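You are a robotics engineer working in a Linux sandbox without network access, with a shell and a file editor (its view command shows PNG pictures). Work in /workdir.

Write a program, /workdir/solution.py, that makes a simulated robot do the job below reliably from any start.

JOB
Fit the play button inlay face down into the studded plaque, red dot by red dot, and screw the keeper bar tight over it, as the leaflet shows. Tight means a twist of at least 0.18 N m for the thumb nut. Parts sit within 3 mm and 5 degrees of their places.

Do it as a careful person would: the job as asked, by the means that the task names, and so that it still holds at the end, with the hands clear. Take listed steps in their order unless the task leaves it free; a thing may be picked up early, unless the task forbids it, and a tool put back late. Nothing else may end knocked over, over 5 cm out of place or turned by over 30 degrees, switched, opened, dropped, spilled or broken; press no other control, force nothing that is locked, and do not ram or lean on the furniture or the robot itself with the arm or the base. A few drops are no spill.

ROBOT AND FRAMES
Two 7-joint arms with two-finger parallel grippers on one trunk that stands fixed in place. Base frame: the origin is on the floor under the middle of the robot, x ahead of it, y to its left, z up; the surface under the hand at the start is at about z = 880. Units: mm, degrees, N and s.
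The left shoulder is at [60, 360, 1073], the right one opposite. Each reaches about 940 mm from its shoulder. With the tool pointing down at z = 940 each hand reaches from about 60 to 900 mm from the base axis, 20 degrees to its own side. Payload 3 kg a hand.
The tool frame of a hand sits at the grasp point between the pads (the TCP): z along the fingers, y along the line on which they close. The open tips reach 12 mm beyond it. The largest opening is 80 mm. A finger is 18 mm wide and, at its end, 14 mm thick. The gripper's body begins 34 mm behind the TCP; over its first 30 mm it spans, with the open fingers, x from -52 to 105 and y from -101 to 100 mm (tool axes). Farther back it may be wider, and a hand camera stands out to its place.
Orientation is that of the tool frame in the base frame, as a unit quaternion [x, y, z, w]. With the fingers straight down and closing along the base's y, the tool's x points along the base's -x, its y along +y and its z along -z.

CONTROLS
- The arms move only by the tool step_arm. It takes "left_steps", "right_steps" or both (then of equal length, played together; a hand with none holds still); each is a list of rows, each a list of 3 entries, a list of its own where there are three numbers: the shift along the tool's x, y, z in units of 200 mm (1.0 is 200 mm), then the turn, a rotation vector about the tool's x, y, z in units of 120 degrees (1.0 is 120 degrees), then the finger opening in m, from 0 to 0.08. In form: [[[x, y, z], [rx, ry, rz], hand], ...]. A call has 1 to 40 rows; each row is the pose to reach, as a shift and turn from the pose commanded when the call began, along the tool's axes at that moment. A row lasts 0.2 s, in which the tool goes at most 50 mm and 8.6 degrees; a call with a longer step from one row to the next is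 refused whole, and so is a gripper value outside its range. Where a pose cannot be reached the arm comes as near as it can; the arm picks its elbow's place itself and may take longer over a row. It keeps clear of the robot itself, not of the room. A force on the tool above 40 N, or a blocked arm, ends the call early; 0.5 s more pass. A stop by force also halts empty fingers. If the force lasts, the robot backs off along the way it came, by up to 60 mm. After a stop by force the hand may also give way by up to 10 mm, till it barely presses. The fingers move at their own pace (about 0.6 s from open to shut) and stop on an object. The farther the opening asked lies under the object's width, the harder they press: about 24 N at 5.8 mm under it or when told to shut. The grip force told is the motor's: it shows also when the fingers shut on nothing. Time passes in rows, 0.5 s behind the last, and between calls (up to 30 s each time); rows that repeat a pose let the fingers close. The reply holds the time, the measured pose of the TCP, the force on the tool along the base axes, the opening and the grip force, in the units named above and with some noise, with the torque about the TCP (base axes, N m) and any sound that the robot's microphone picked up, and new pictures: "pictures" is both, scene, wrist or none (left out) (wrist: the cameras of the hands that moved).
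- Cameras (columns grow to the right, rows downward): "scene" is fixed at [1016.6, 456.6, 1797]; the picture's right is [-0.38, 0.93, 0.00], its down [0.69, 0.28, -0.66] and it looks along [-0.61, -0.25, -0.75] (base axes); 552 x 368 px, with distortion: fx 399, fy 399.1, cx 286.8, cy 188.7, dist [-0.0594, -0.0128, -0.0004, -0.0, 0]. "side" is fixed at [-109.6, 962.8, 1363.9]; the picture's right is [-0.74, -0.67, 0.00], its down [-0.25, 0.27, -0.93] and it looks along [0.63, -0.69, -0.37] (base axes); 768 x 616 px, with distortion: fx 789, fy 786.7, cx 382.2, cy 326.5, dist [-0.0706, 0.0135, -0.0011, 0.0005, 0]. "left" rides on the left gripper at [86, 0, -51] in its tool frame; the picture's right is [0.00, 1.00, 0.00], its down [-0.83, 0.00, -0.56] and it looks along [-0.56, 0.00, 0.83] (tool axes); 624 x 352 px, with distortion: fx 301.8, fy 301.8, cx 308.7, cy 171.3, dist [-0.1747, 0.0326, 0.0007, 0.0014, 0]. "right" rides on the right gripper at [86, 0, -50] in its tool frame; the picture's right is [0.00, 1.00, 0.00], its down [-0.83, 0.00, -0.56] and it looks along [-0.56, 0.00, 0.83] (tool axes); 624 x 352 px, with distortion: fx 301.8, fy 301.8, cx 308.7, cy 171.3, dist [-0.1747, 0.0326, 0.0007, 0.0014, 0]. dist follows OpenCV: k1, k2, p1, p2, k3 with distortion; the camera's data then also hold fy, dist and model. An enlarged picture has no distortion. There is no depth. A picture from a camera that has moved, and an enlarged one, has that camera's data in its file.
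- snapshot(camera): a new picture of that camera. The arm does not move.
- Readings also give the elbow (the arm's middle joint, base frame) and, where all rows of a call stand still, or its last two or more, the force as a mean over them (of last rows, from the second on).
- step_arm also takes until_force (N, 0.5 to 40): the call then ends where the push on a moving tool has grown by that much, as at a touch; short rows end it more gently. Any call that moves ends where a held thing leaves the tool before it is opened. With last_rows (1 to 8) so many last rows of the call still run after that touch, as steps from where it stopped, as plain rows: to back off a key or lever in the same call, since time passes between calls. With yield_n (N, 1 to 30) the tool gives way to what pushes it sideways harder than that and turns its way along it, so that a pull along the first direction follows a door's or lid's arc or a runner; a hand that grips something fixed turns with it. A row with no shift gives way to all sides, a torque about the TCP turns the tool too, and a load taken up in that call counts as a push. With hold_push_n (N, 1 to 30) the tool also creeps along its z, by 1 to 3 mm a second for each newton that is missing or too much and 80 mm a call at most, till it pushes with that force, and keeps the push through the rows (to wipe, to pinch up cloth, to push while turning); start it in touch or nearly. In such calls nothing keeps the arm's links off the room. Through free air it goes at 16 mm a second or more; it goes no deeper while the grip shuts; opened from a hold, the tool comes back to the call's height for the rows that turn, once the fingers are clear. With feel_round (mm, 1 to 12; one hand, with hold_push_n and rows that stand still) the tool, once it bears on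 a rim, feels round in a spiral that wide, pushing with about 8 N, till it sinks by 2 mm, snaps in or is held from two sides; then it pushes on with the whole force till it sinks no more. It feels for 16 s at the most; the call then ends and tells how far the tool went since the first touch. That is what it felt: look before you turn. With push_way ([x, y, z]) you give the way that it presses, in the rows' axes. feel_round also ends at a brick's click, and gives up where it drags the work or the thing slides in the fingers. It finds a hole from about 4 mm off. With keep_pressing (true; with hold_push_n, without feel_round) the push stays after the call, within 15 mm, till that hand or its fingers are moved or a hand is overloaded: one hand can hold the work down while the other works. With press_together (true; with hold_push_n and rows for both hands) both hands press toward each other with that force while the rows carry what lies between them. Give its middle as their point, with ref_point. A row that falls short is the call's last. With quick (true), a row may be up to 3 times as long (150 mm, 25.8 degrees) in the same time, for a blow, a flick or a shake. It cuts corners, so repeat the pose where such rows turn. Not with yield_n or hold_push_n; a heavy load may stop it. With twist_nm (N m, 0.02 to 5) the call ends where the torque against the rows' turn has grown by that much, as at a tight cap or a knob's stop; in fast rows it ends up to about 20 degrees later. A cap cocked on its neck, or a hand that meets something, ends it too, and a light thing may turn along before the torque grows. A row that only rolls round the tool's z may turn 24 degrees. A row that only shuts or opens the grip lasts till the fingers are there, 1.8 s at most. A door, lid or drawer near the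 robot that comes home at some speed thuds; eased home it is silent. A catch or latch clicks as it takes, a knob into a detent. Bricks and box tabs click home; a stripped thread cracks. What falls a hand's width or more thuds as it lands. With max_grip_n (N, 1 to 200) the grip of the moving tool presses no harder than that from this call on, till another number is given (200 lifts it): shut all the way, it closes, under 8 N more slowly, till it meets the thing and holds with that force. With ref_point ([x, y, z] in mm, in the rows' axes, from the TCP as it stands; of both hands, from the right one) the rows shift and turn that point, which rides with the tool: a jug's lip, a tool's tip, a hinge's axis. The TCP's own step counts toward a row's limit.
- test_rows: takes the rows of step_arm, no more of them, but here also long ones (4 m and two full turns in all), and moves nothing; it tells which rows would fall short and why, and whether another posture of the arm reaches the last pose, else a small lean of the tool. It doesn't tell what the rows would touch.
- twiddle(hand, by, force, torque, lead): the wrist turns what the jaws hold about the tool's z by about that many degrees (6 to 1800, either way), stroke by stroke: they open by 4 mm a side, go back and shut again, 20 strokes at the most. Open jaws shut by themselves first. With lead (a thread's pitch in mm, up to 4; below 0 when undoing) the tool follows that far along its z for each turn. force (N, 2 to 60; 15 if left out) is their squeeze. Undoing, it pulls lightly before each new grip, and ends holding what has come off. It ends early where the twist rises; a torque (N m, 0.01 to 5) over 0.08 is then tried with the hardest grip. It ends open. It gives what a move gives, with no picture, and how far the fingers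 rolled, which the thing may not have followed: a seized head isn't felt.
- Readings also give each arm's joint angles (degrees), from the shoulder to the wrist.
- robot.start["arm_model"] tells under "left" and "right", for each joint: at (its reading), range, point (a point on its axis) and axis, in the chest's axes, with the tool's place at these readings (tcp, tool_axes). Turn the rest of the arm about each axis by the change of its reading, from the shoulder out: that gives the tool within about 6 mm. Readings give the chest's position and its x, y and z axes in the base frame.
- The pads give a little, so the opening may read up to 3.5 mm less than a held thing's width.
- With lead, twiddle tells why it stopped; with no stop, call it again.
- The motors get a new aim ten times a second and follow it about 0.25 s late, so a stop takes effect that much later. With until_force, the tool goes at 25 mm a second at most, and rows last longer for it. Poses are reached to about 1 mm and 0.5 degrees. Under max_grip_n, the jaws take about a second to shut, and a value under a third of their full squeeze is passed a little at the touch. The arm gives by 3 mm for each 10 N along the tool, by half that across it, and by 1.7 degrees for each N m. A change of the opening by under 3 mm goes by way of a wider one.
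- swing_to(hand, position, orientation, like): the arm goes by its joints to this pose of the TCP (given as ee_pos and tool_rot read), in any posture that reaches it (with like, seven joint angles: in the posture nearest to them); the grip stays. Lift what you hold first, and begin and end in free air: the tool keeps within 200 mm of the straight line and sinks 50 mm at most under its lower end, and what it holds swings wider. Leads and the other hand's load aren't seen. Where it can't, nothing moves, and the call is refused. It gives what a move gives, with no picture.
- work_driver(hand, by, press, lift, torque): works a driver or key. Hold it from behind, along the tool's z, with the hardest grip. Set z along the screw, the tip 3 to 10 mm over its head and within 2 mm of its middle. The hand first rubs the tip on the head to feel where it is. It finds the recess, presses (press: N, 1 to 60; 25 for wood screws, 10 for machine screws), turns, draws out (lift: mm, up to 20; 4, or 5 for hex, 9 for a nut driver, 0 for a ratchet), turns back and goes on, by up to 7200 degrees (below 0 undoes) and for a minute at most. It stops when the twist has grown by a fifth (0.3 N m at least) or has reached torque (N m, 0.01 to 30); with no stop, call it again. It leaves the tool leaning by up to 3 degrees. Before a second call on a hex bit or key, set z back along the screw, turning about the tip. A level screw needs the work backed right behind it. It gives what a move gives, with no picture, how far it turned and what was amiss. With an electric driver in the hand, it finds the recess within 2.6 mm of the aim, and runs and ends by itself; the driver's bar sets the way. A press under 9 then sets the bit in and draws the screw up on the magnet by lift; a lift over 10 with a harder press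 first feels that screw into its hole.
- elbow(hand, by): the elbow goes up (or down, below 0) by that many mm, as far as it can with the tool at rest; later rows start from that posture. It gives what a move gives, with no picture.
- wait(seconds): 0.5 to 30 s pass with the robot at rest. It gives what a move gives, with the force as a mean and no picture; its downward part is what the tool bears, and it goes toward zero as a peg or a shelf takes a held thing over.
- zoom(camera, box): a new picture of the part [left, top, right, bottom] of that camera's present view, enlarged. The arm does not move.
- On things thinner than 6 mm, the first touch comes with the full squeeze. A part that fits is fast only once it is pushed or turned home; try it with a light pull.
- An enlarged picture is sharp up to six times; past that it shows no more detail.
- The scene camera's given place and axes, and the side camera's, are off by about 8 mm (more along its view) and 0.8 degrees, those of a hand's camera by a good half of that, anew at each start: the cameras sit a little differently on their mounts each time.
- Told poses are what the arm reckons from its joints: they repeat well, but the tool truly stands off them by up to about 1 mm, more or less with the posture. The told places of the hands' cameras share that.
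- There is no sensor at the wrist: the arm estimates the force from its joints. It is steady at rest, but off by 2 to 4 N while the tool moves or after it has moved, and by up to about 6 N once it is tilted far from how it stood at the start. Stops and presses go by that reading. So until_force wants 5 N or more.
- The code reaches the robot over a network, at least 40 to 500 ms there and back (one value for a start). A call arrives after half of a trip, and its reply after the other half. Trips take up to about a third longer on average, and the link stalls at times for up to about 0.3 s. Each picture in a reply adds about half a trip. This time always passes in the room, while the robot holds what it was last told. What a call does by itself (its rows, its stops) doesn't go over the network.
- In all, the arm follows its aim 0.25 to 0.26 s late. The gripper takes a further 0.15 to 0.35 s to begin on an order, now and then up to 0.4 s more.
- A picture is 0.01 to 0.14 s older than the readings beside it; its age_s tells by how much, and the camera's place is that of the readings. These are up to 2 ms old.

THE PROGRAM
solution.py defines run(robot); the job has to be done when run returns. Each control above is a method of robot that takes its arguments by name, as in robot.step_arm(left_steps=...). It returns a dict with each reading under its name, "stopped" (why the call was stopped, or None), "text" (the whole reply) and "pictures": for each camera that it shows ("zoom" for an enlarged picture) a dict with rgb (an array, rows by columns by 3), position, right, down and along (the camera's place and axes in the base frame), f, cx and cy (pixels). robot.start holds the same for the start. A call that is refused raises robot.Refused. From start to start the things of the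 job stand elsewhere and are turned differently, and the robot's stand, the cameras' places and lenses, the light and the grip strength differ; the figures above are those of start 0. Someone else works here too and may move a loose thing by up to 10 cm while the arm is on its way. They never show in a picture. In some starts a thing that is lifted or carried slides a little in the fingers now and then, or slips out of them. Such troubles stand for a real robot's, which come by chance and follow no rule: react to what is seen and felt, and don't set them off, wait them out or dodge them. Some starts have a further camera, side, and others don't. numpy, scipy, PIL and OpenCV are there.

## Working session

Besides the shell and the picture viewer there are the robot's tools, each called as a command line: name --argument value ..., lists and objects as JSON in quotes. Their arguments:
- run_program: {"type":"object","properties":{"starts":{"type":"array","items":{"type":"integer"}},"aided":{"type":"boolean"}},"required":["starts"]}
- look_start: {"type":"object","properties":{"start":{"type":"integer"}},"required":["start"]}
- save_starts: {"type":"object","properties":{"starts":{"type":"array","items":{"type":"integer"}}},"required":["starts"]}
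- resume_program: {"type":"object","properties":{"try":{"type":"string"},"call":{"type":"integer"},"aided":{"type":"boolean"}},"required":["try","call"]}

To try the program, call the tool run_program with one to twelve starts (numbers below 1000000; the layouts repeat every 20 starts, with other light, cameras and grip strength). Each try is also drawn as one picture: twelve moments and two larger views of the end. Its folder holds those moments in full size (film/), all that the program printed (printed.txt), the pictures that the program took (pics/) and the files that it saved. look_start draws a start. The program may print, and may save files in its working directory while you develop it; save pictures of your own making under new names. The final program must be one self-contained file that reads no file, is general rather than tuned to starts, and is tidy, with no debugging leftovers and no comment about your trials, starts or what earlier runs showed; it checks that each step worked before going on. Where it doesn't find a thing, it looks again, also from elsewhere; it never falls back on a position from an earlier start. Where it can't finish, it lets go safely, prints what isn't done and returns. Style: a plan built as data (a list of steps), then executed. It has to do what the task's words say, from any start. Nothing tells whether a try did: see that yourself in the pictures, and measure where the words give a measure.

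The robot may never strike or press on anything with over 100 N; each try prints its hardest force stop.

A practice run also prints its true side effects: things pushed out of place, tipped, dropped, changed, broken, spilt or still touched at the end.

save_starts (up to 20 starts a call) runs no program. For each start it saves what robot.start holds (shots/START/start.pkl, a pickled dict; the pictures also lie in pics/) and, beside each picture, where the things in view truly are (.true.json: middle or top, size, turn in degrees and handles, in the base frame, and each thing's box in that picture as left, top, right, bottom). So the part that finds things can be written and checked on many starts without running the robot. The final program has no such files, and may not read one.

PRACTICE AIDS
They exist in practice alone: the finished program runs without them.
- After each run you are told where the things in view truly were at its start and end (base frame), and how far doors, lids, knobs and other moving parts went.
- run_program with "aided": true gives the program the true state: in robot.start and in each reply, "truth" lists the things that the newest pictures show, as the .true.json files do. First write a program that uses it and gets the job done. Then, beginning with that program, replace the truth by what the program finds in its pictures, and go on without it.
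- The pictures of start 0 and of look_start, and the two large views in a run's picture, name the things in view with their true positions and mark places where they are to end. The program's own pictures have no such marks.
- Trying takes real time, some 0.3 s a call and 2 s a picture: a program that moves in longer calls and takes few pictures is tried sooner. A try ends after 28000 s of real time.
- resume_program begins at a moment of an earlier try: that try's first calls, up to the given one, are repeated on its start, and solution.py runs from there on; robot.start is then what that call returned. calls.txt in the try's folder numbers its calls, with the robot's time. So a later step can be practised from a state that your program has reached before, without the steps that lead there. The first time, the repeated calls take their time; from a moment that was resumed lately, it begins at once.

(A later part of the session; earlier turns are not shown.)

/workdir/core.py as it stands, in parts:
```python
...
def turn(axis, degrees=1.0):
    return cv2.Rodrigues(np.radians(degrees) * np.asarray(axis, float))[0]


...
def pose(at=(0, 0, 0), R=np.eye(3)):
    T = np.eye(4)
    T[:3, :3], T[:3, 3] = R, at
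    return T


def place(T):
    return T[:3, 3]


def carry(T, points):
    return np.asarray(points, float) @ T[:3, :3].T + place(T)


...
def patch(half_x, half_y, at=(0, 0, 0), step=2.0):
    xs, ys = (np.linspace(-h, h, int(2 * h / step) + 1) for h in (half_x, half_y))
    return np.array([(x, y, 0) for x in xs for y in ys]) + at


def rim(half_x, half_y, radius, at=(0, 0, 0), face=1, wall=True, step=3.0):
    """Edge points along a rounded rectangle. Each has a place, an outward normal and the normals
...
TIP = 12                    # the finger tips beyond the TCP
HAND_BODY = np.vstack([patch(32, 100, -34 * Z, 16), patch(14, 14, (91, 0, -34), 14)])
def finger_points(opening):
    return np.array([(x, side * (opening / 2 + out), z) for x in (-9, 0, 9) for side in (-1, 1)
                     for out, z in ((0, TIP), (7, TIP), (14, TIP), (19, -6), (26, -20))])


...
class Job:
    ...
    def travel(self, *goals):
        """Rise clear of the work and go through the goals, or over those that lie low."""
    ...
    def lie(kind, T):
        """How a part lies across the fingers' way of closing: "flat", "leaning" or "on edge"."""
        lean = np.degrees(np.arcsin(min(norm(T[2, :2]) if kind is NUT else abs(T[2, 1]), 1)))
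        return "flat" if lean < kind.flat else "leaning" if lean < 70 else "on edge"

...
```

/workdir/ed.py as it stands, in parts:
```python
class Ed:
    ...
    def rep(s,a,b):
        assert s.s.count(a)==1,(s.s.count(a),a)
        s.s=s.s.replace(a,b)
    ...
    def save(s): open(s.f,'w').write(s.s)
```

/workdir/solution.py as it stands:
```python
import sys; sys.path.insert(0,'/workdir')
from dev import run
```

```bash
cd /workdir; sed -n 840,1260p core.py
```

```text
        arm.held = inv(arm.tool) @ fit.pose

    def measure_seat(self, seat, lift):
        """How a part lies on its seat: its offset in the plaque's frame, and its turn in degrees."""
        kind, T = seat.kind, self.plaque @ shifted(seat.pose, lift * Z)
        view = self.look(T, np.add(kind.half, (6, 6, 8)), through=seat)
        slack = (0.3, 0.3, 3, 2, 2, 1) if kind is NUT else (1, 1, 2, 2, 2, 2)
        fit = fit_part([view], kind, [shifted(T, z * Z) for z in (0, -3, 3)], slack)
        if fit.quality < SEEN or kind is INLAY and not self.seated and not shows_dot(view, fit.pose):
            raise Retry(f"the {kind.name} is not seen on its seat")
        found = inv(self.plaque) @ fit.pose
        error = tilt(found) if kind is NUT else norm(rotvec(seat.pose[:3, :3].T @ found[:3, :3]))
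        return place(found) - place(seat.pose), error

    def sits(self, seat):
        """Look whether a part has come to rest on its seat, and note it if so."""
        arm = self.arm
        self.travel(pose(place(self.plaque @ seat.pose), down(arm.split(arm.aim)[1])))
        try:
            self.measure_plaque()
            offset, error = self.measure_seat(seat, seat.thread)
        except Retry:
            return False
        if norm(offset - seat.thread * Z) < 2.5 and error < 4:
            self.seated[seat] = shifted(seat.pose, offset)
        return seat in self.seated

    # ---- picking up

    @staticmethod
    def lie(kind, T):
        """How a part lies across the fingers' way of closing: "flat", "leaning" or "on edge"."""
        lean = np.degrees(np.arcsin(min(norm(T[2, :2]) if kind is NUT else abs(T[2, 1]), 1)))
        return "flat" if lean < kind.flat else "leaning" if lean < 70 else "on edge"

    def grips(self, kind, T):
        """The ways to grip a part from above: (tool pose, width between the fingers, cost)."""
        lie, axis = self.lie(kind, T), T[:3, 2] * np.sign(T[2, 2])
        if lie == "flat" and kind is NUT:
            clearance = kind.clearance if tilt(T) < 90 else 1
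            for yaw in range(0, 360, 15):
                yield pose(place(T) + (TIP + clearance - kind.half[2]) * Z, down(yaw)), 2 * kind.half[1], 0
        elif lie == "flat":
            yaw, *leans = Rotation.from_matrix(T[:3, :3]).as_euler("ZXY", degrees=True)
            roll, pitch = (np.clip(lean, -22, 22) * (abs(lean) > 4) for lean in leans)
            R = turn(Z, yaw) @ turn(X, roll) @ turn(Y, pitch)
            for spin, shift in product((0, 180), kind.shifts):
                at = carry(T, shift * X) + (TIP + kind.clearance - kind.half[2]) * R[:, 2]
                yield pose(at, R @ down(spin)), 2 * kind.half[1], abs(shift) / 8
        elif lie == "leaning":
            for yaw, out in product(heading(axis) + np.array([0, 180]), (0, 2, 4)):
                at = carry(T, 2 * Z) + out * unit(axis * (1, 1, 0)) + (TIP - 6) * Z
                yield pose(at, down(yaw)), 2 * kind.half[1], out / 2
        else:
            for yaw, shift, depth in product(heading(axis) + np.array([90, -90]), kind.shifts, (11, 3.5)):
                at = carry(T, shift * X) + (TIP + kind.half[1] - depth) * Z
                yield pose(at, down(yaw)), 2 * kind.half[2], abs(shift) / 8 + (11 - depth) / 4

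    def seat_tool(self, arm, seat, held):
        """The tool pose that brings a part, held so, to rest on its seat."""
        rest = arm.plaque @ shifted(seat.pose, seat.thread * Z)
        tools = [rest @ pose(R=turn(Z, spin)) @ inv(held) for spin in seat.kind.spins]
        wanted = heading(arm.plaque[:3, 0]) + 90 * arm.sign
        return min(tools, key=lambda T: abs(wrap(arm.split(T)[1] - wanted)))

    def pick(self, seat, T, failed):
        """Grip the part at T and lift it. `failed` collects the grips that did not work."""
        kind, lie = seat.kind, self.lie(seat.kind, T)

        def cost(arm, tool, width, extra):
            points = carry(tool, np.vstack([finger_points(width + 12), HAND_BODY]))
            extra += self.clash(points, skip=T) + self.effort(arm, tool)
            extra += 20 * sum(norm(place(tool) - place(F)) < 5 and tool[:3, 0] @ F[:3, 0] > 0.9 for F in failed)
            if lie == "flat" and tilt(T) < 90:
                extra += 8 * (arm.strain(self.seat_tool(arm, seat, inv(tool) @ T)) > 0)
            return extra

        arm, tool, width, _ = min(((arm, *grip) for arm in self.arms.values() for grip in self.grips(kind, T)),
                                  key=lambda option: cost(*option))
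        failed.append(tool)
        self.use(arm)
        arm.grip = width + 12
        up = -tool[:3, 2]
        depth = (place(T) - place(tool)) @ up + TIP + kind.half[2 if lie == "flat" else 1]     # of the tips under its top
        self.travel(shifted(tool, (depth + 36) * up))
        if arm.feel(place(tool) + (depth + 6) * up - place(arm.aim), 8):
            raise Retry(f"the hand met something over the {kind.name}")
        seen = self.confirm(kind, T, 8)
        spin = 0 if kind is NUT else rotvec(seen[:3, :3] @ T[:3, :3].T)[2]
        tool = pose(place(tool) + place(seen) - place(T), turn(Z, spin) @ tool[:3, :3])
        arm.settle(shifted(tool, (depth + 6) * up))
        if arm.feel(-(depth + 6 + 2 * (lie == "on edge")) * up, 2.5, force=6):
            arm.move(shifted(arm.aim, 0.8 * up))
            if (place(arm.tool) - place(tool)) @ up > depth - 2:
                raise Retry(f"the fingers met something beside the {kind.name}")
        seen = self.confirm(kind, seen, 4)
        arm.take(kind, width)
        failed.pop()
        arm.held = self.squared(kind, inv(arm.tool) @ seen, lie)
        arm.move(shifted(arm.aim, 12 * Z), step=6)
        self.loose = [(k, P) for k, P in self.loose if k is not kind or norm(place(P) - place(T)) > 25]
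        self.travel(arm.aim)

    @staticmethod
    def squared(kind, held, lie):
        """A part's pose in the tool's frame, once the pads have centred it and set it square."""
        if lie == "on edge":
            z = Y * np.sign(held[1, 2])
            x = X if kind is NUT else unit(held[:3, 0] * (1, 0, 1))
        else:
            z = unit(held[:3, 2] * (1, 0, 1))
            x = np.cross(Y, z) * (1 if kind is NUT else np.sign(np.cross(Y, z) @ held[:3, 0]))
        return pose(place(held) * (1, 0, 1), np.array([x, np.cross(z, x), z]).T)

    def stand_up(self, T):
        """Push the foot of a leaning bar toward what it leans on, till it stands on edge there."""
        push = -unit(T[:3, 2] * (1, 1, 0))
        box = corners(T, BAR.half)
        tip = place(T) - (np.abs((box - place(T)) @ push).max() + 6) * push
        tip[2] = box[:, 2].min() + 3.5
        options = []
        for arm, side in product(self.arms.values(), (1, -1)):
            R = turn(np.cross(Z, push), -14) @ down(heading(push) + 90 * side)
            options.append((arm, pose(tip - R @ (0, 40 * side, TIP), R)))
        arm, tool = min(options, key=lambda option: self.effort(*option))
        self.use(arm)
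        arm.grip = 80
        self.travel(tool)
        if arm.feel((tool[2, 3] - arm.aim[2, 3]) * Z, 6, force=6):
            arm.move(shifted(arm.aim, Z))
        if arm.tool[2, 3] < tool[2, 3] + 4:
            arm.feel(24 * push, 1.5, force=6)
            arm.move(shifted(arm.aim, -4 * push))
        self.travel(arm.aim)

    # ---- putting down

    def set_down(self):
        """Lay the held part flat on a free spot. Gives the pose that it should come to lie in."""
        arm, kind = self.arm, self.arm.load
        part = pose(R=down(0)) @ arm.held
        lie, now = self.lie(kind, part), arm.split(arm.tool)[1]
        pitch = 0 if lie == "on edge" else np.clip(-np.degrees(np.arctan(part[0, 2] / part[2, 2])), -20, 20)
        options = []
        for rest, yaw in product(RESTS[kind], (90, -90)):
            yaw += heading(self.plaque[:3, 0])
            T = pose(R=down(yaw, pitch)) @ arm.held
            foot = corners(T, kind.half)[:, 2].min()
            tool = pose(carry(self.plaque, rest) - place(T) * (1, 1, 0) - foot * Z, down(yaw, pitch))
            T = tool @ arm.held
            footprint = carry(pose(carry(self.plaque, rest) + 3 * Z, turn(Z, yaw)), patch(*np.add(kind.half[:2], 8), step=8))
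            cost = self.clash(footprint) + arm.strain(tool) + RESTS[kind].index(rest) + abs(wrap(yaw - now)) / 90
            options.append((cost, tool, T))
        _, tool, T = min(options, key=lambda option: option[0])
        self.travel(tool)
        arm.move(shifted(tool, 12 * Z), step=12)
        arm.feel(-22 * Z, 2, force=6)
        width = arm.opening
        if lie == "on edge":
            way = -unit(T[:3, 2] * (1, 1, 0))
            arm.fingers(width + 32)
            arm.move(at_height(arm.aim, T[2, 3] + kind.half[1] - 4.5 + TIP))
            arm.move(shifted(arm.aim, 27 * way), step=4)
            T = shifted(T, 14 * way)
        else:
            arm.fingers(min(width + 14, 80))
        self.travel(arm.aim)
        return pose(place(T), turn(Z, heading(T[:3, 0])))

    def turn_over(self):
        """Pass a nut that is held upside down to the other hand, which takes it from its other face."""
        giver, taker = self.arm, self.other(self.arm)
        meet = place(self.plaque) * (1, 0, 1) + (-60, -80, 280)
        offer = pose(meet, turn(X, 90 * giver.sign) @ down(0))
        self.travel(pose(meet - 60 * giver.sign * Y, down(0)))
        giver.move(offer)
        self.measure_load()
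        R = turn(X, 90 * taker.sign) @ down(90 * taker.sign)
        depth = TIP + NUT.clearance - NUT.half[2]
        nut = giver.tool @ giver.held
        self.arm = taker
        try:
            taker.grip = 46
            ready = pose(place(nut) - R @ ((depth + 100) * Z), R)
            taker.move(at_height(ready, max(taker.aim[2, 3], ready[2, 3])), ready, ready @ pose(70 * Z))
            nut = self.confirm(NUT, nut, 8)
            tool = pose(place(nut) - R @ (depth * Z), R)
            taker.settle(tool @ pose(-20 * Z))
            if taker.feel(R @ (20 * Z), 3, force=6):
                raise Retry("the hands met while passing the nut")
            taker.take(NUT, 2 * NUT.half[1])
            taker.held = self.squared(NUT, inv(taker.tool) @ nut, "flat")
            giver.fingers(46)
        finally:
            spare, self.arm = (giver, taker) if taker.load else (taker, giver)
            spare.fingers(46)
            spare.move(spare.aim @ pose(-90 * Z))
            spare.move(spare.berth)
            self.arm.move(self.arm.within_reach(pose(meet - 60 * Z, down(self.arm.split(self.arm.aim)[1]))))
        self.travel(at_height(taker.aim, self.plaque[2, 3] + CARRY))

    def well_held(self, seat):
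        """Whether the held part can go to its seat as it sits in the fingers."""
        arm, kind = self.arm, seat.kind
        tool = self.seat_tool(arm, seat, arm.held)
        x, _, z = place(arm.held)
        return (norm(arm.split(tool)[0]) < 15 and arm.strain(tool) == 0
                and abs(x) < seat.leeway and z + kind.half[2] > TIP - 0.5)

    def insert(self, seat):
        """Bring the held part down on its seat and let go. False if it needs a new grip first."""
        arm, kind = self.arm, seat.kind
        for attempt in range(4):
            tool = self.seat_tool(arm, seat, arm.held)
            front = shifted(tool, -60 * self.plaque[:3, 0])     # the way in that passes over no stud
            self.travel(*[tool] if attempt else [front, tool])
            self.measure_load()
            if not self.well_held(seat):
                return False
            self.measure_plaque()
            tool = self.seat_tool(arm, seat, arm.held)
            arm.settle(shifted(tool, (seat.entry + 4) * Z))
            arm.feel(-(seat.entry + 8) * Z, 1.5, force=7)
            if attempt and arm.tool[2, 3] > tool[2, 3] + 3:
                arm.send([(0 * Z, 0 * Z)] * 3, arm.aim, hold_push_n=8, feel_round=3)
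                arm.aim = arm.tool
                arm.feel(min(tool[2, 3] - 4 - arm.aim[2, 3], 0) * Z, 1.5, force=7)
            if arm.tool[2, 3] < tool[2, 3] + 3:
                arm.fingers(2 * kind.half[1] + seat.play)
                self.travel(arm.aim)
                return True
            arm.move(shifted(arm.aim, 10 * Z), step=4)
        return False

    def install(self, seat):
        """Find a part for this seat, lay it right if need be, put it in and see that it sits."""
        kind, hint, failed = seat.kind, None, []
        for attempt in range(16):
            try:
                if attempt and hint is None and self.sits(seat):        # a part that slipped may fall into place
                    return
                T, hint = self.find(kind, hint), None
                if kind is BAR and self.lie(kind, T) == "leaning":
                    self.stand_up(T)
                    hint = pose(place(T), turn(Z, heading(T[:3, 0])))
                    continue
                self.pick(seat, T, failed)
                self.measure_load()
                if kind is NUT and tilt(self.arm.tool @ self.arm.held) > 160:
                    self.turn_over()
                    self.measure_load()
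                if not (self.well_held(seat) and self.insert(seat)):
                    hint = self.set_down()
                    continue
                if self.sits(seat):
                    return
                hint = self.plaque @ seat.pose
                raise Retry(f"the {kind.name} does not sit right")
            except Retry as trouble:
                print(f"{trouble}; trying again")
                hint = self.let_go(hint)
        raise Stuck(f"the {kind.name} could not be put in place")

    def let_go(self, hint=None):
        """Free a cramped arm, put down whatever is held and raise the hand. Gives where to look for the part."""
        for arm in self.arms.values():
            if arm.cramped:
                with suppress(Retry):
                    arm.move(shifted(arm.aim, np.clip(1100 - arm.aim[2, 3], 0, 200) * Z), step=15)
                arm.unwind(arm.gate if arm is self.arm else arm.berth)
        arm = self.arm
        if arm.load:
            with suppress(Retry):
                return self.set_down()
        with suppress(Retry):
            if arm.grip == 0:
                arm.fingers(min(arm.opening + 10, 80))
            self.travel(arm.aim)
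        return hint

    # ---- screwing

    def gap(self, seat):
        """How high a nut stands over its seat, seen from above with the hand that is to turn it."""
        top = self.plaque @ seat.pose
        poses = {arm: pose(place(top), down(heading(top[:3, 0]) + 90 * arm.sign)) for arm in self.arms.values()}
        self.use(min(poses, key=lambda arm: arm.strain(poses[arm]) + (arm is not self.arm)))
        self.arm.grip = 2 * NUT.half[1] + seat.play
        self.travel(poses[self.arm])
        self.measure_plaque()
        offset, _ = self.measure_seat(seat, self.seated[seat][2, 3] - seat.pose[2, 3])
        self.seated[seat] = shifted(seat.pose, offset)
        return offset[2]

    def straddle(self, seat):
        """Lower the open fingers round a nut on its stud, with the wrist wound back for a stroke."""
        arm = self.arm
        nut = carry(self.plaque, place(seat.pose) * (1, 1, 0) + self.seated[seat][2, 3] * Z)
        grip = pose(nut + (TIP + NUT.clearance - NUT.half[2]) * Z, down(arm.easy_yaw(nut) + STROKE / 2))
        self.travel(grip)
        arm.settle(shifted(grip, 16 * Z))
        if arm.feel(-16 * Z, 4):
            raise Retry("the fingers met something beside the nut")

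    def stroke(self, seat, degrees, **options):
        """Grip the nut, turn it clockwise and let go. Gives the turn, and the twist that the nut bore at the end.
        The arm's estimate of the twist shifts as it moves, so that is read at rest, as the drop on letting go."""
        arm, width = self.arm, 2 * NUT.half[1]
        before = arm.split(arm.aim)[1]
        try:
            arm.take(NUT, width, SQUEEZE)
            arm.roll(degrees, PITCH * degrees / 360, **options)
            turned, twist = before - arm.split(arm.aim)[1], arm.twist
        finally:
            arm.fingers(width + seat.play)
        return turned, twist - arm.twist

    def screw(self, seat, travel):
        """Screw a nut down by so many mm, or till it resists."""
        left = travel / PITCH * 360
        while left > 20:
            wanted = min(left, STROKE)
            turned, _ = self.stroke(seat, wanted, twist_nm=0.3)
            self.seated[seat] = shifted(self.seated[seat], -PITCH * turned / 360 * Z)
            self.arm.roll(-turned)
            left = left - wanted if turned > wanted - 1 else 0

    def run_down(self, seat):
        """Run a nut down to just over the bar; tightened alone, it would tip the bar up."""
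        for _ in range(5):
            try:
                gap = self.gap(seat)
                if gap < 1.2:
                    return
                self.straddle(seat)
                self.screw(seat, gap - 0.6)
            except Retry as trouble:
                print(f"{trouble}; trying again")
                self.let_go()
        raise Stuck("the nut does not run down its stud")

    def tighten(self, seat):
        """Screw a nut down on the bar, give it a slow last turn, and nudge it till it is felt to bear the
        full twist. The pads pass on the most at one phase of the nut's knurl, hence several nudges."""
        for attempt in range(6):
            try:
                gap = self.gap(seat)
                self.straddle(seat)
                if attempt or seat not in self.tight:
                    self.screw(seat, max(gap, 0) + 2)
                    self.stroke(seat, 100, step=7)
                twists = (self.stroke(seat, 6.5)[1] for _ in range(10))
                twist = next((twist for twist in twists if twist >= TIGHT), None)
                if twist and self.gap(seat) < 2:
                    print(f"the nut bears {twist:.2f} N m")
                    self.tight.add(seat)
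                    return
            except Retry as trouble:
                print(f"{trouble}; trying again")
                self.let_go()
        raise Stuck("the nut does not come tight")

    def check_all(self):
        """Look over the finished work."""
        for seat in list(self.seated):
            for yaw in (45, -45, 90):
                point = place(self.plaque @ seat.pose)
                self.travel(self.vantage(self.arm, point, 170, 0, self.arm.easy_yaw(point) - self.arm.sign * yaw))
                try:
                    self.measure_plaque()
                    offset, error = self.measure_seat(seat, 0)
                except Retry:
                    continue
                if norm(offset) < 3 and error < 5:
                    print(f"the {seat.kind.name} sits {norm(offset):.1f} mm and {error:.1f} degrees from its place")
                    break
            else:
                raise Stuck(f"the {seat.kind.name} is not seen in its place")

    def withdraw(self):
        self.let_go()
        self.arm.grip = 80
        self.park()


PLAN = [
    ("find the plaque", Job.find_plaque),
    ("measure it with the right camera", Job.calibrate, "right"),
    ("measure it with the left camera", Job.calibrate, "left"),
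    ("fit the inlay into the pocket", Job.install, POCKET),
    ("lay the keeper bar over the studs", Job.install, STUDS),
    ("put a nut on the right stud", Job.install, RIGHT_STUD),
    ("run the right nut down", Job.run_down, RIGHT_STUD),
    ("put a nut on the left stud", Job.install, LEFT_STUD),
    ("tighten the left nut", Job.tighten, LEFT_STUD),
    ("tighten the right nut", Job.tighten, RIGHT_STUD),
    ("try the left nut again", Job.tighten, LEFT_STUD),
    ("check the work", Job.check_all),
]


def run(robot):
    job = Job(robot)
    for number, (name, action, *arguments) in enumerate(PLAN):
        try:
            action(job, *arguments)
        except (Retry, Stuck, robot.Refused) as trouble:
            print(f"Stopped: {trouble}. Not done:", "; ".join(step[0] for step in PLAN[number:]))
            break
        print("done:", name)
    try:
        job.withdraw()
    except (Retry, robot.Refused) as trouble:
        print(f"The hand could not be withdrawn: {trouble}")
```

```bash
cd /workdir; cat dev.py; cat L LL S; cat ed.py; ls runs | tail -20
```

```text
import sys,os,pickle,traceback,time,shutil,importlib.util
import numpy as np, cv2
shutil.copy('/workdir/core.py','core_used.py')
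spec=importlib.util.spec_from_file_location('core','core_used.py'); core=importlib.util.module_from_spec(spec); sys.modules['core']=core; spec.loader.exec_module(core)
from core import *
np.set_printoptions(suppress=True,linewidth=250)
START=int(os.getcwd().split('start')[-1].split('_')[0])
F=open('dbg.txt','w',buffering=1); NOTES=[]; N=[0]; CALL=[0]; TM=[0]
def log(*a,**k): print(*a,file=F,**k)
def note(*a):
    t=' '.join(map(str,a)); log('##',t)
    if not t.startswith('done') and ' sits ' not in t: NOTES.append(f'[{TM[0]:.0f}s] '+t)
core.print=note
def who():
    return '>'.join(f.name for f in traceback.extract_stack() if f.filename.endswith('core_used.py') and f.name not in('run','send','follow','polish','<listcomp>','<lambda>'))
def desc(T): return f'{place(T).round(1)} yaw {heading(T[:3,0]):.1f} tilt {tilt(T):.1f}'
class Proxy:
    def __init__(s,r): s.r=r; s.start=r.start; s.Refused=r.Refused
    def step_arm(s,**k):
        CALL[0]+=1; r=s.r.step_arm(**k); sd='left' if 'left_steps' in k else 'right'; TM[0]=r['t']
        extra=[l[:160] for l in r['text'].split('\n') if not l.startswith(('left_','right_','chest','t:','head pan')) and 'joints allow' not in l]
        R=Rotation.from_quat(r[sd+'_tool_rot']).as_matrix()
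        log(CALL[0],who(),sd[0],r['t'],r[sd+'_ee_pos'],'yaw %.0f tl %.0f'%(heading(-R[:,0]),np.degrees(np.arccos(np.clip(-R[2,2],-1,1)))),'F',r[sd+'_ft_force'],'Tz',r[sd+'_torque'][2],'op',r[sd+'_opening'],r[sd+'_gripper_force'],'j7',round(r[sd+'_joint angles'][6]),extra or '',end='')
        return r
    def pic(s,r):
        CALL[0]+=1
        if 'truth' in r: log('   TRUE',[(t['name'][-3:],t['centre'],t['yaw'],t['tilt']) for t in r['truth'] if t['name'] in('thumb nut','keeper bar','play button inlay')])
        return r
    def zoom(s,**k): return s.pic(s.r.zoom(**k))
    def snapshot(s,**k): return s.pic(s.r.snapshot(**k))
    def __getattr__(s,n):
        f=getattr(s.r,n)
        def g(**k):
            CALL[0]+=1; r=f(**k); log(CALL[0],n,k,[l[:150] for l in r['text'].split('\n') if not l.startswith(('left_','right_','chest'))]); return r
        return g
def overlay(v,edges,T):
    im=np.clip(v.rgb*1.2,0,255).astype(np.uint8)[...,::-1].copy()
    P,_,m,w,s=read_edges(v,edges,T,1)
    for a,q in zip(v.project(P),s): cv2.circle(im,tuple(a.round().astype(int).tolist()),1,(0,255,0) if q>.4 else (255,0,255),-1)
    return im
def keep(views,edges,fit,name,extra):
    N[0]+=1; os.makedirs('fits',exist_ok=True)
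    log(f'   FIT{N[0]} c{CALL[0]}',who(),name,desc(fit.pose),'q %.2f s %.0f'%(fit.quality,fit.score))
    cv2.imwrite(f'fits/{N[0]:03d}.jpg',np.hstack([overlay(v,edges,fit.pose) for v in views]))
    pickle.dump(([dict(rgb=v.rgb.astype(np.uint8),told=v.told,mount=v.mount.copy(),focal=v.focal,middle=v.middle,size=v.size,bend=v.bend,blockers=v.blockers) for v in views],name,fit.pose,extra,who()),open(f'fits/{N[0]:03d}.pkl','wb'))
_fp,_rf,_sc=core.fit_part,core.refine,core.scan; depth=[0]
def fp(views,kind,guesses,slack,axes=None):
    depth[0]+=1; f=_fp(views,kind,guesses,slack,axes); depth[0]-=1; keep(views,kind.edges,f,kind.name,(guesses,slack,axes)); return f
def rf(views,edges,*a,**k):
    f=_rf(views,edges,*a,**k)
    if not depth[0]: keep(views,edges,f,'plaque',a)
    return f
def sc(view,kind,*a,**k):
    r=_sc(view,kind,*a,**k)
    if 'slope' not in k or k['slope'][2,2]>0.999: log('   scan',kind.name,[(round(float(s),2),place(T)[:2].round().tolist(),round(heading(T[:3,0]))) for s,T in r])
    return r
core.fit_part,core.refine,core.scan=fp,rf,sc
_send=core.Arm.send
def send(self,*a,**k):
    try: return _send(self,*a,**k)
    finally: log(' lag',(place(self.tool)-place(self.aim)).round(1))
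core.Arm.send=send
def run(robot):
    t=time.process_time()
    try: core.run(Proxy(robot))
    except Exception: NOTES.append(traceback.format_exc()[-700:]); log(traceback.format_exc())
    print('\n'.join(n for n in NOTES if 'bears' not in n)); print('twists',[n.split()[-3] for n in NOTES if 'bears' in n],end=' '); print('t',TM[0],'cpu',round(time.process_time()-t))
# ---- twist experiment
_stroke=core.Job.stroke; LAST={}
_sa=Proxy.step_arm
def sa(s,**k):
    r=_sa(s,**k); LAST['truth']=r.get('truth'); return r
Proxy.step_arm=sa
def stroke(self,seat,degrees,**o):
    r=_stroke(self,seat,degrees,**o); tr=LAST['truth'] or []
    nuts=[t for t in tr if t['name']=='thumb nut']; pl=[t['yaw'] for t in tr if t['name']=='studded plaque']
    if nuts:
        n=min(nuts,key=lambda t:norm(np.subtract(t['centre'],place(self.arm.tool))))
        log('   STROKE',degrees,'%.2f'%r[1],'nutyaw',n['yaw'],'z',n['centre'][2],'plaque',pl)
    return r
core.Job.stroke=stroke

# ---- drop injection: start -> (kind, where, fraction, number of plan steps to run)
import json
DROPS=json.load(open('/workdir/drops.json')); DROP=DROPS.get(str(START)); JOB=[None]
_init=core.Job.__init__
def init(self,r): _init(self,r); JOB[0]=self
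core.Job.__init__=init
if DROP:
    todo=[list(d) for d in DROP[1:]]; core.PLAN[:]=core.PLAN[:DROP[0]]
    def sa2(s,**k):
        arm=JOB[0].arm; key=arm.side+'_steps'
        if todo and arm.load and arm.load.name.endswith(todo[0][0]) and todo[0][1] in who() and key in k and len(k[key])>2:
            rows=k[key]; n=min(int(todo.pop(0)[2]*len(rows)),len(rows)-1); rows+=[list(rows[-1]) for _ in range(max(0,n+8-len(rows)))]
            for r in rows[n:n+4]: r[2]=(arm.opening+8)/1000
            log('   DROP at row',n); NOTES.append('drop '+arm.load.name)
        return sa(s,**k)
    Proxy.step_arm=sa2

# ---- over-the-stud drops, and a forced unwinding
if START in (106,108):
    _tr=core.Job.travel
    core.Job.travel=lambda self,*g:_tr(self,g[-1])
if START==102:
    _lg=core.Job.let_go
    def lg(self,hint=None): self.arm.cramped=True; return _lg(self,hint)
    core.Job.let_go=lg
#!/bin/bash
# compact log
sed -E 's/\["(left|right) joints allow[^]]*\]"\]?,? ?//; s/install>//; s/>travel>move/>tr/; s/the force on the tool changed by as much.*/FORCE/; s/the torque grew by.*/TWIST/; s/stopped in row/ST/; s/\((left|right) hand\)://' $1/dbg.txt
#!/bin/bash
# LL run from_time to_time : compact log between robot times
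./L $1 | awk -v a=$2 -v b=$3 '/^[0-9]+ /{t=$4} t>=a && t<=b' | sed -E "s/\('lay', \[[^]]*910.0\][^)]*\), //; s/\('bar', \[[^]]*92[01].0\][^)]*\), //; s/\.0([],)])/\1/g; s/ F \[[^,]*, [^,]*, ([^]]*)\] Tz [^ ]*/ Fz \1/; s/ j7 -?[0-9]+//; s/thumb //; s/ lag .*//" | awk '/TRUE/{if($0==p)next; p=$0}1' | cut -c1-200
#!/bin/bash
# S run t0 t1 : vision-only log
./LL runs/$1 $2 $3 | sed -E "s/ \['head pan[^]]*\]'\]//" | grep -E "TRUE|FIT|##|DROP|scan $4|take>|ST " | grep -v "plaque \[" | sed -E "s/\('(${5:-zzz})', \[[^]]*\][^)]*\),? ?//g" | awk '/TRUE/{if($0==p)next; p=$0}1' | cut -c1-150
class Ed:
    def __init__(s,f='/workdir/core.py'): s.f=f; s.s=open(f).read()
    def rep(s,a,b):
        assert s.s.count(a)==1,(s.s.count(a),a)
        s.s=s.s.replace(a,b)
    def between(s,a,b,new):
        assert s.s.count(a)==1,(s.s.count(a),a)
        i=s.s.index(a); j=s.s.index(b,i); s.s=s.s[:i]+new+s.s[j:]
    def save(s): open(s.f,'w').write(s.s)
017_start100
017_start102
017_start103
017_start82
017_start83
017_start85
017_start86
017_start88
017_start93
017_start95
017_start96
017_start97
018_start100
018_start102
018_start106
018_start108
018_start82
018_start85
018_start86
018_start96
```

```bash
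cd /workdir; ./LL runs/018_start86 0 2000 | grep -n -E "##|DROP" | head -30; ./LL runs/018_start86 0 2000 | awk '/DROP/{c++} c>=1' | head -90 | cut -c1-170
```

```text
5:## done: find the plaque
16:## done: measure it with the right camera
30:## done: measure it with the left camera
54:   DROP at row 7
56:## the inlay left the fingers; trying again
86:   DROP at row 3
88:## the inlay left the fingers; trying again
126:## the fingers met something beside the inlay; trying again
149:## the fingers met something beside the inlay; trying again
185:## the fingers met something beside the inlay; trying again
221:## the fingers met something beside the inlay; trying again
248:## the fingers met something beside the inlay; trying again
275:## the fingers met something beside the inlay; trying again
302:## the fingers met something beside the inlay; trying again
332:## the fingers met something beside the inlay; trying again
363:## the fingers met something beside the inlay; trying again
393:## the fingers met something beside the inlay; trying again
420:## the fingers met something beside the inlay; trying again
444:## the fingers met something beside the inlay; trying again
468:## the fingers met something beside the inlay; trying again
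492:## the fingers met something beside the inlay; trying again
494:## Stopped: the inlay could not be put in place. Not done: fit the inlay into the pocket
   DROP at row 7
35 insert>tr l 88.3 [679.8, 19.4, 971.8] yaw -90 tl 0 Fz 0.9 op 0.0 17.5 
## the inlay left the fingers; trying again
36 let_go>fingers l 89.7 [679.8, 19.4, 971.8] yaw -90 tl 0 Fz 0.9 op 10.0 0.0 
37 let_go>tr l 90.7 [679.9, 19.4, 971.8] yaw -90 tl 0 Fz 1.1 op 10.0 0.0 
38 sits>tr l 91.8 [679.4, 18.2, 971.5] yaw -90 tl 0 Fz 1.1 op 10.0 0.1 
   TRUE [('lay', [670, 21, 920], -87, 0), ('bar', [655, -115, 899], 0, 0), ('nut', [758, -257, 886], 5, 0), ('nut', [570, -180, 901], -55, 0)]
   FIT7 c39 sits>measure_plaque plaque [679.   18.6 913.7] yaw 0.1 tilt 0.1 q 0.62 s 99
   FIT8 c40 sits>measure_seat inlay [678.8  17.7 910.8] yaw 90.6 tilt 1.5 q 0.36 s 7
41 find>survey>tr l 96.8 [664.8, 161, 1189.8] yaw 0 tl 20 Fz -0.1 op 10.0 0.1 
   scan keeper bar [(1.81, [654, -114], 0), (1.06, [656, 98], 0), (1.02, [536, -124], 93)]
   scan keeper bar [(0.92, [646, 103], 0), (0.88, [560, 27], 90), (0.65, [754, 11], 96)]
   scan inlay [(1.04, [674, 14], 90), (0.69, [680, -94], 0), (0.6, [744, 76], -100)]
   scan inlay [(1.09, [670, 21], 95), (0.52, [714, 81], -105), (0.46, [596, 51], 90)]
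   scan nut [(1.32, [572, -176], 0), (1.16, [752, -240], 0), (0.37, [790, 28], 0)]
   scan nut [(0.25, [600, 101], 0), (0.24, [622, 99], 0), (0.24, [660, 99], 0)]
43 find>inspect>tr l 107.8 [657.7, -26.1, 1046.3] yaw -105 tl 16 Fz -0.4 op 10.0 0.1 
   scan inlay [(1.11, [670, 19], 95)]
45 find>inspect>tr l 120.4 [671.5, 27.7, 1055.5] yaw -105 tl 8 Fz 1.4 op 10.0 0.0 
   scan inlay [(1.04, [670, 21], 95)]
   FIT9 c46 find>inspect inlay [669.3  20.2 919.1] yaw 92.9 tilt 1.3 q 0.67 s 102
47 pick>tr l 124.3 [669.1, 20.3, 972.9] yaw -87 tl 0 Fz 0.4 op 65.8 0.1 
48 pick>feel l 126.5 [669.2, 19.9, 942.6] yaw -87 tl 0 Fz -1 op 65.8 0.1 
   FIT10 c49 pick>confirm inlay [668.9  19.8 919.5] yaw 93.0 tilt 0.7 q 0.68 s 46
50 pick>settle>move l 128.3 [669.2, 19.9, 942.8] yaw -87 tl 0 Fz -0.8 op 65.8 0.0 
51 pick>feel l 130.5 [669.1, 19.8, 928.6] yaw -87 tl 0 Fz 0.8 op 65.8 0.0 
   FIT11 c52 pick>confirm inlay [668.5  19.8 919.7] yaw 92.8 tilt 0.3 q 0.71 s 50
53 pick>take>fingers l 133.1 [669.1, 19.8, 928.7] yaw -87 tl 0 Fz 0.6 op 53.5 26.1 
54 pick>move l 134.5 [668.9, 20.1, 940.5] yaw -87 tl 0 Fz -0.2 op 53.5 26.3 
55 pick>tr l 135.8 [669, 20, 971.9] yaw -87 tl 0 Fz -0.8 op 53.5 25.6 
   TRUE [('lay', [670, 21, 963], -87, 0), ('bar', [655, -115, 899], 0, 0), ('nut', [758, -257, 886], 5, 0), ('nut', [570, -180, 901], -55, 0)]
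   FIT12 c56 measure_load inlay [668.2  19.9 963. ] yaw 92.9 tilt 0.2 q 0.81 s 59
   DROP at row 3
57 insert>tr l 140.1 [680, 18.8, 971.6] yaw -90 tl 0 Fz 1 op 0.0 17.5 
## the inlay left the fingers; trying again
58 let_go>fingers l 141.5 [680, 18.8, 971.6] yaw -90 tl 0 Fz 0.8 op 10.0 0.1 
59 let_go>tr l 142.4 [680, 18.8, 971.6] yaw -90 tl 0 Fz 1 op 10.0 0.0 
60 sits>tr l 143.6 [679.1, 18.8, 971.5] yaw -90 tl 0 Fz 0.6 op 10.0 0.0 
   TRUE [('lay', [682, 19, 915], -91, 11), ('bar', [655, -115, 899], 0, 0), ('nut', [758, -257, 886], 5, 0), ('nut', [570, -180, 901], -55, 0)]
   FIT13 c61 sits>measure_plaque plaque [679.1  18.9 913.9] yaw 0.1 tilt 0.1 q 0.62 s 97
   FIT14 c62 sits>measure_seat inlay [680.8  18.1 914.3] yaw 89.2 tilt 0.7 q 0.59 s 31
63 find>survey>tr l 148.4 [665.2, 161.4, 1190.3] yaw 0 tl 20 Fz -1 op 10.0 0.0 
   scan keeper bar [(1.82, [656, -114], 0), (1.05, [654, 98], 0), (1.03, [536, -98], 93)]
   scan keeper bar [(0.9, [644, 103], 0), (0.9, [560, 13], 90), (0.65, [754, 11], 96)]
   scan inlay [(1.2, [686, 12], 90), (0.71, [680, -94], 0), (0.56, [630, -134], 180)]
   scan inlay [(1.01, [680, 21], 90), (0.59, [612, 67], 0), (0.55, [612, -17], 0)]
   scan nut [(1.33, [572, -176], 0), (1.11, [754, -240], 0), (0.38, [790, 28], 0)]
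   scan nut [(0.26, [600, 99], 0), (0.25, [630, 99], 0), (0.25, [662, 99], 0)]
65 find>inspect>tr l 159.8 [662.7, -30, 1021.8] yaw -120 tl 16 Fz 0.8 op 10.0 0.0 
   scan inlay [(0.96, [680, 22], 90)]
67 find>inspect>tr l 171.7 [682.7, 26.2, 1031.2] yaw -120 tl 8 Fz -0.6 op 10.0 0.0 
   scan inlay [(0.95, [676, 10], 90)]
   FIT15 c68 find>inspect inlay [680.1  20.1 908.4] yaw 89.5 tilt 0.6 q 0.41 s 56
69 find>survey>tr l 178.7 [665, 161.6, 1190.7] yaw 0 tl 20 Fz -0.4 op 10.0 0.1 
   scan keeper bar [(1.81, [656, -114], 0), (1.04, [656, 98], 0), (1.04, [534, -34], 90)]
   scan keeper bar [(0.92, [646, 103], 0), (0.89, [560, 27], 90), (0.66, [754, 11], 96)]
   scan inlay [(1.18, [686, 12], 90), (0.74, [680, -94], 0), (0.54, [610, 60], 0)]
   scan inlay [(1.02, [680, 21], 90), (0.58, [612, 67], 0), (0.55, [612, -15], 180)]
   scan nut [(1.32, [572, -176], 0), (1.11, [752, -240], 0), (0.38, [790, 28], 0)]
   scan nut [(0.25, [606, 99], 0), (0.25, [656, 99], 0), (0.24, [630, 99], 0)]
71 find>inspect>tr l 190.3 [643.4, 33.4, 1055.2] yaw -137 tl 9 Fz 0.6 op 10.0 0.0 
72 find>inspect>tr l 192.3 [638, 3.5, 1021.4] yaw -170 tl 16 Fz 0.8 op 10.0 0.1 
   scan inlay [(1.01, [678, 22], 90)]
74 find>inspect>tr l 204.7 [683.3, 22.7, 1031.2] yaw -170 tl 8 Fz 0.5 op 10.0 0.1 
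   scan inlay [(0.95, [670, 20], 95)]
   FIT16 c75 find>inspect inlay [680.9  18.8 914.3] yaw 89.3 tilt 11.7 q 0.81 s 128
76 pick>tr l 210.7 [670.1, 18.8, 972.1] yaw -91 tl 12 Fz 0.4 op 65.5 0.1 
77 pick>feel l 213.1 [676, 18.8, 937.9] yaw -91 tl 12 Fz 1.8 op 65.5 0.1 
   FIT17 c78 pick>confirm inlay [680.3  18.4 914.7] yaw 89.1 tilt 11.8 q 0.77 s 53
79 pick>settle>move l 215.0 [676, 18.7, 937.8] yaw -91 tl 12 Fz 1.7 op 65.5 0.0 
80 pick>feel l 216.6 [676.3, 18.6, 935.1] yaw -91 tl 12 Fz 1.5 op 65.5 0.2 ["ST 4  FORCE
81 pick>move l 217.7 [676.3, 18.6, 935.2] yaw -91 tl 12 Fz 1 op 65.5 0.1 
## the fingers met something beside the inlay; trying again
82 let_go>tr l 218.9 [675.9, 18.3, 972.2] yaw -91 tl 12 Fz 1.5 op 65.5 0.1 
83 sits>tr l 220.3 [678.3, 18.6, 972.3] yaw -91 tl 0 Fz -0.3 op 65.5 0.0 
   FIT18 c84 sits>measure_plaque plaque [678.9  18.8 914. ] yaw 0.1 tilt 0.1 q 0.61 s 95
   FIT19 c85 sits>measure_seat inlay [680.7  18.  914.2] yaw 89.2 tilt 0.9 q 0.54 s 29
86 find>survey>tr l 225.4 [665.3, 161.6, 1190.8] yaw 0 tl 20 Fz 1 op 65.5 0.0 
   scan keeper bar [(1.82, [654, -114], 0), (1.07, [656, 98], 0), (1.04, [534, -34], 90)]
   scan keeper bar [(0.91, [646, 103], 0), (0.89, [560, 13], 90), (0.65, [754, 11], 96)]
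   scan inlay [(1.17, [686, 12], 90), (0.68, [680, -94], 0), (0.63, [824, 266], -90)]
   scan inlay [(1.05, [680, 21], 90), (0.57, [612, 65], 0), (0.56, [612, -15], 180)]
   scan nut [(1.34, [572, -176], 0), (1.16, [752, -240], 0), (0.4, [792, 30], 0)]
   scan nut [(0.25, [600, 101], 0), (0.24, [632, 99], 0), (0.23, [656, 99], 0)]
88 find>inspect>tr l 236.0 [662, -30.4, 1021.5] yaw -120 tl 16 Fz 1.1 op 65.5 0.1 
   scan inlay [(0.95, [680, 22], 90)]
90 find>inspect>tr l 248.2 [683.3, 26.3, 1031.4] yaw -120 tl 8 Fz 0.3 op 65.5 0.0 
   scan inlay [(0.95, [676, 10], 90)]
   FIT20 c91 find>inspect inlay [680.8  18.7 913.9] yaw 89.3 tilt 11.4 q 0.72 s 121
92 pick>tr l 252.9 [669.6, 6.8, 972.5] yaw -91 tl 12 Fz -1 op 65.5 0.1 
```

```bash
cd /workdir; cp core.py core_018.py; cat > e1.py <<'EOF'
from ed import Ed
e=Ed()
e.rep('''        kind, lie = seat.kind, self.lie(seat.kind, T)

        def cost(arm, tool, width, extra):
            points = carry(tool, np.vstack([finger_points(width + 12), HAND_BODY]))
''','''        kind, lie = seat.kind, self.lie(seat.kind, T)
        play = seat.play if norm(place(T) - place(self.plaque @ seat.pose)) < 9 else 12

        def cost(arm, tool, width, extra):
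            points = carry(tool, np.vstack([finger_points(width + play), HAND_BODY]))
''')
e.rep('''        arm.grip = width + 12
        up = -tool[:3, 2]
        depth = (place(T) - place(tool)) @ up + TIP + kind.half[2 if lie == "flat" else 1]     # of the tips under its top
''','''        arm.grip = width + play
        up = -tool[:3, 2]
        top = place(T) + kind.half[2 if lie == "flat" else 1] * up
        depth = (top - carry(tool, TIP * Z)) @ up
''')
e.rep('''    outline=rim(12, 12, 12)[:0],''','''    outline=np.zeros((0, 4, 3)),''')
e.rep('''    spins: range = (0,)     #''','''    spins: tuple = (0,)     #''')
e.rep('''spins=range(0, 360, 10), clearance''','''spins=tuple(range(0, 360, 10)), clearance''')
e.rep('''        if short or "measured one" in reply["text"] or norm(place(self.tool) - place(goal)) > 6 and "until_force" not in options:
''','''        astray = norm(place(self.tool) - place(goal)) > 6 and "until_force" not in options
        if short or astray or "measured one" in reply["text"]:
''')
e.rep('''            self.travel(*[tool] if attempt else [front, tool])
''','''            route = [tool] if attempt else [front, tool]
            self.travel(*route)
''')
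e.rep('''            footprint = carry(pose(carry(self.plaque, rest) + 3 * Z, turn(Z, yaw)), patch(*np.add(kind.half[:2], 8), step=8))
''','''            spot = pose(carry(self.plaque, rest) + 3 * Z, turn(Z, yaw))
            footprint = carry(spot, patch(kind.half[0] + 8, kind.half[1] + 8, step=8))
''')
e.save()
EOF
python e1.py; awk 'length>120{print FILENAME": "FNR": "length}' core.py; python -m pyflakes core.py 2>&1 | head; python -c "import core"; for n in $(grep -oE "^(def|class) [A-Za-z_]+|^    def [a-z_]+|^[A-Z_]+ =" core.py | awk '{print ($1=="def"||$1=="class")?$2:$1}'); do c=$(grep -cw "$n" core.py); [ $c -lt 2 ] && echo unused $n; done; cp core.py solution.py
```

```text
python3.13: No module named pyflakes
```

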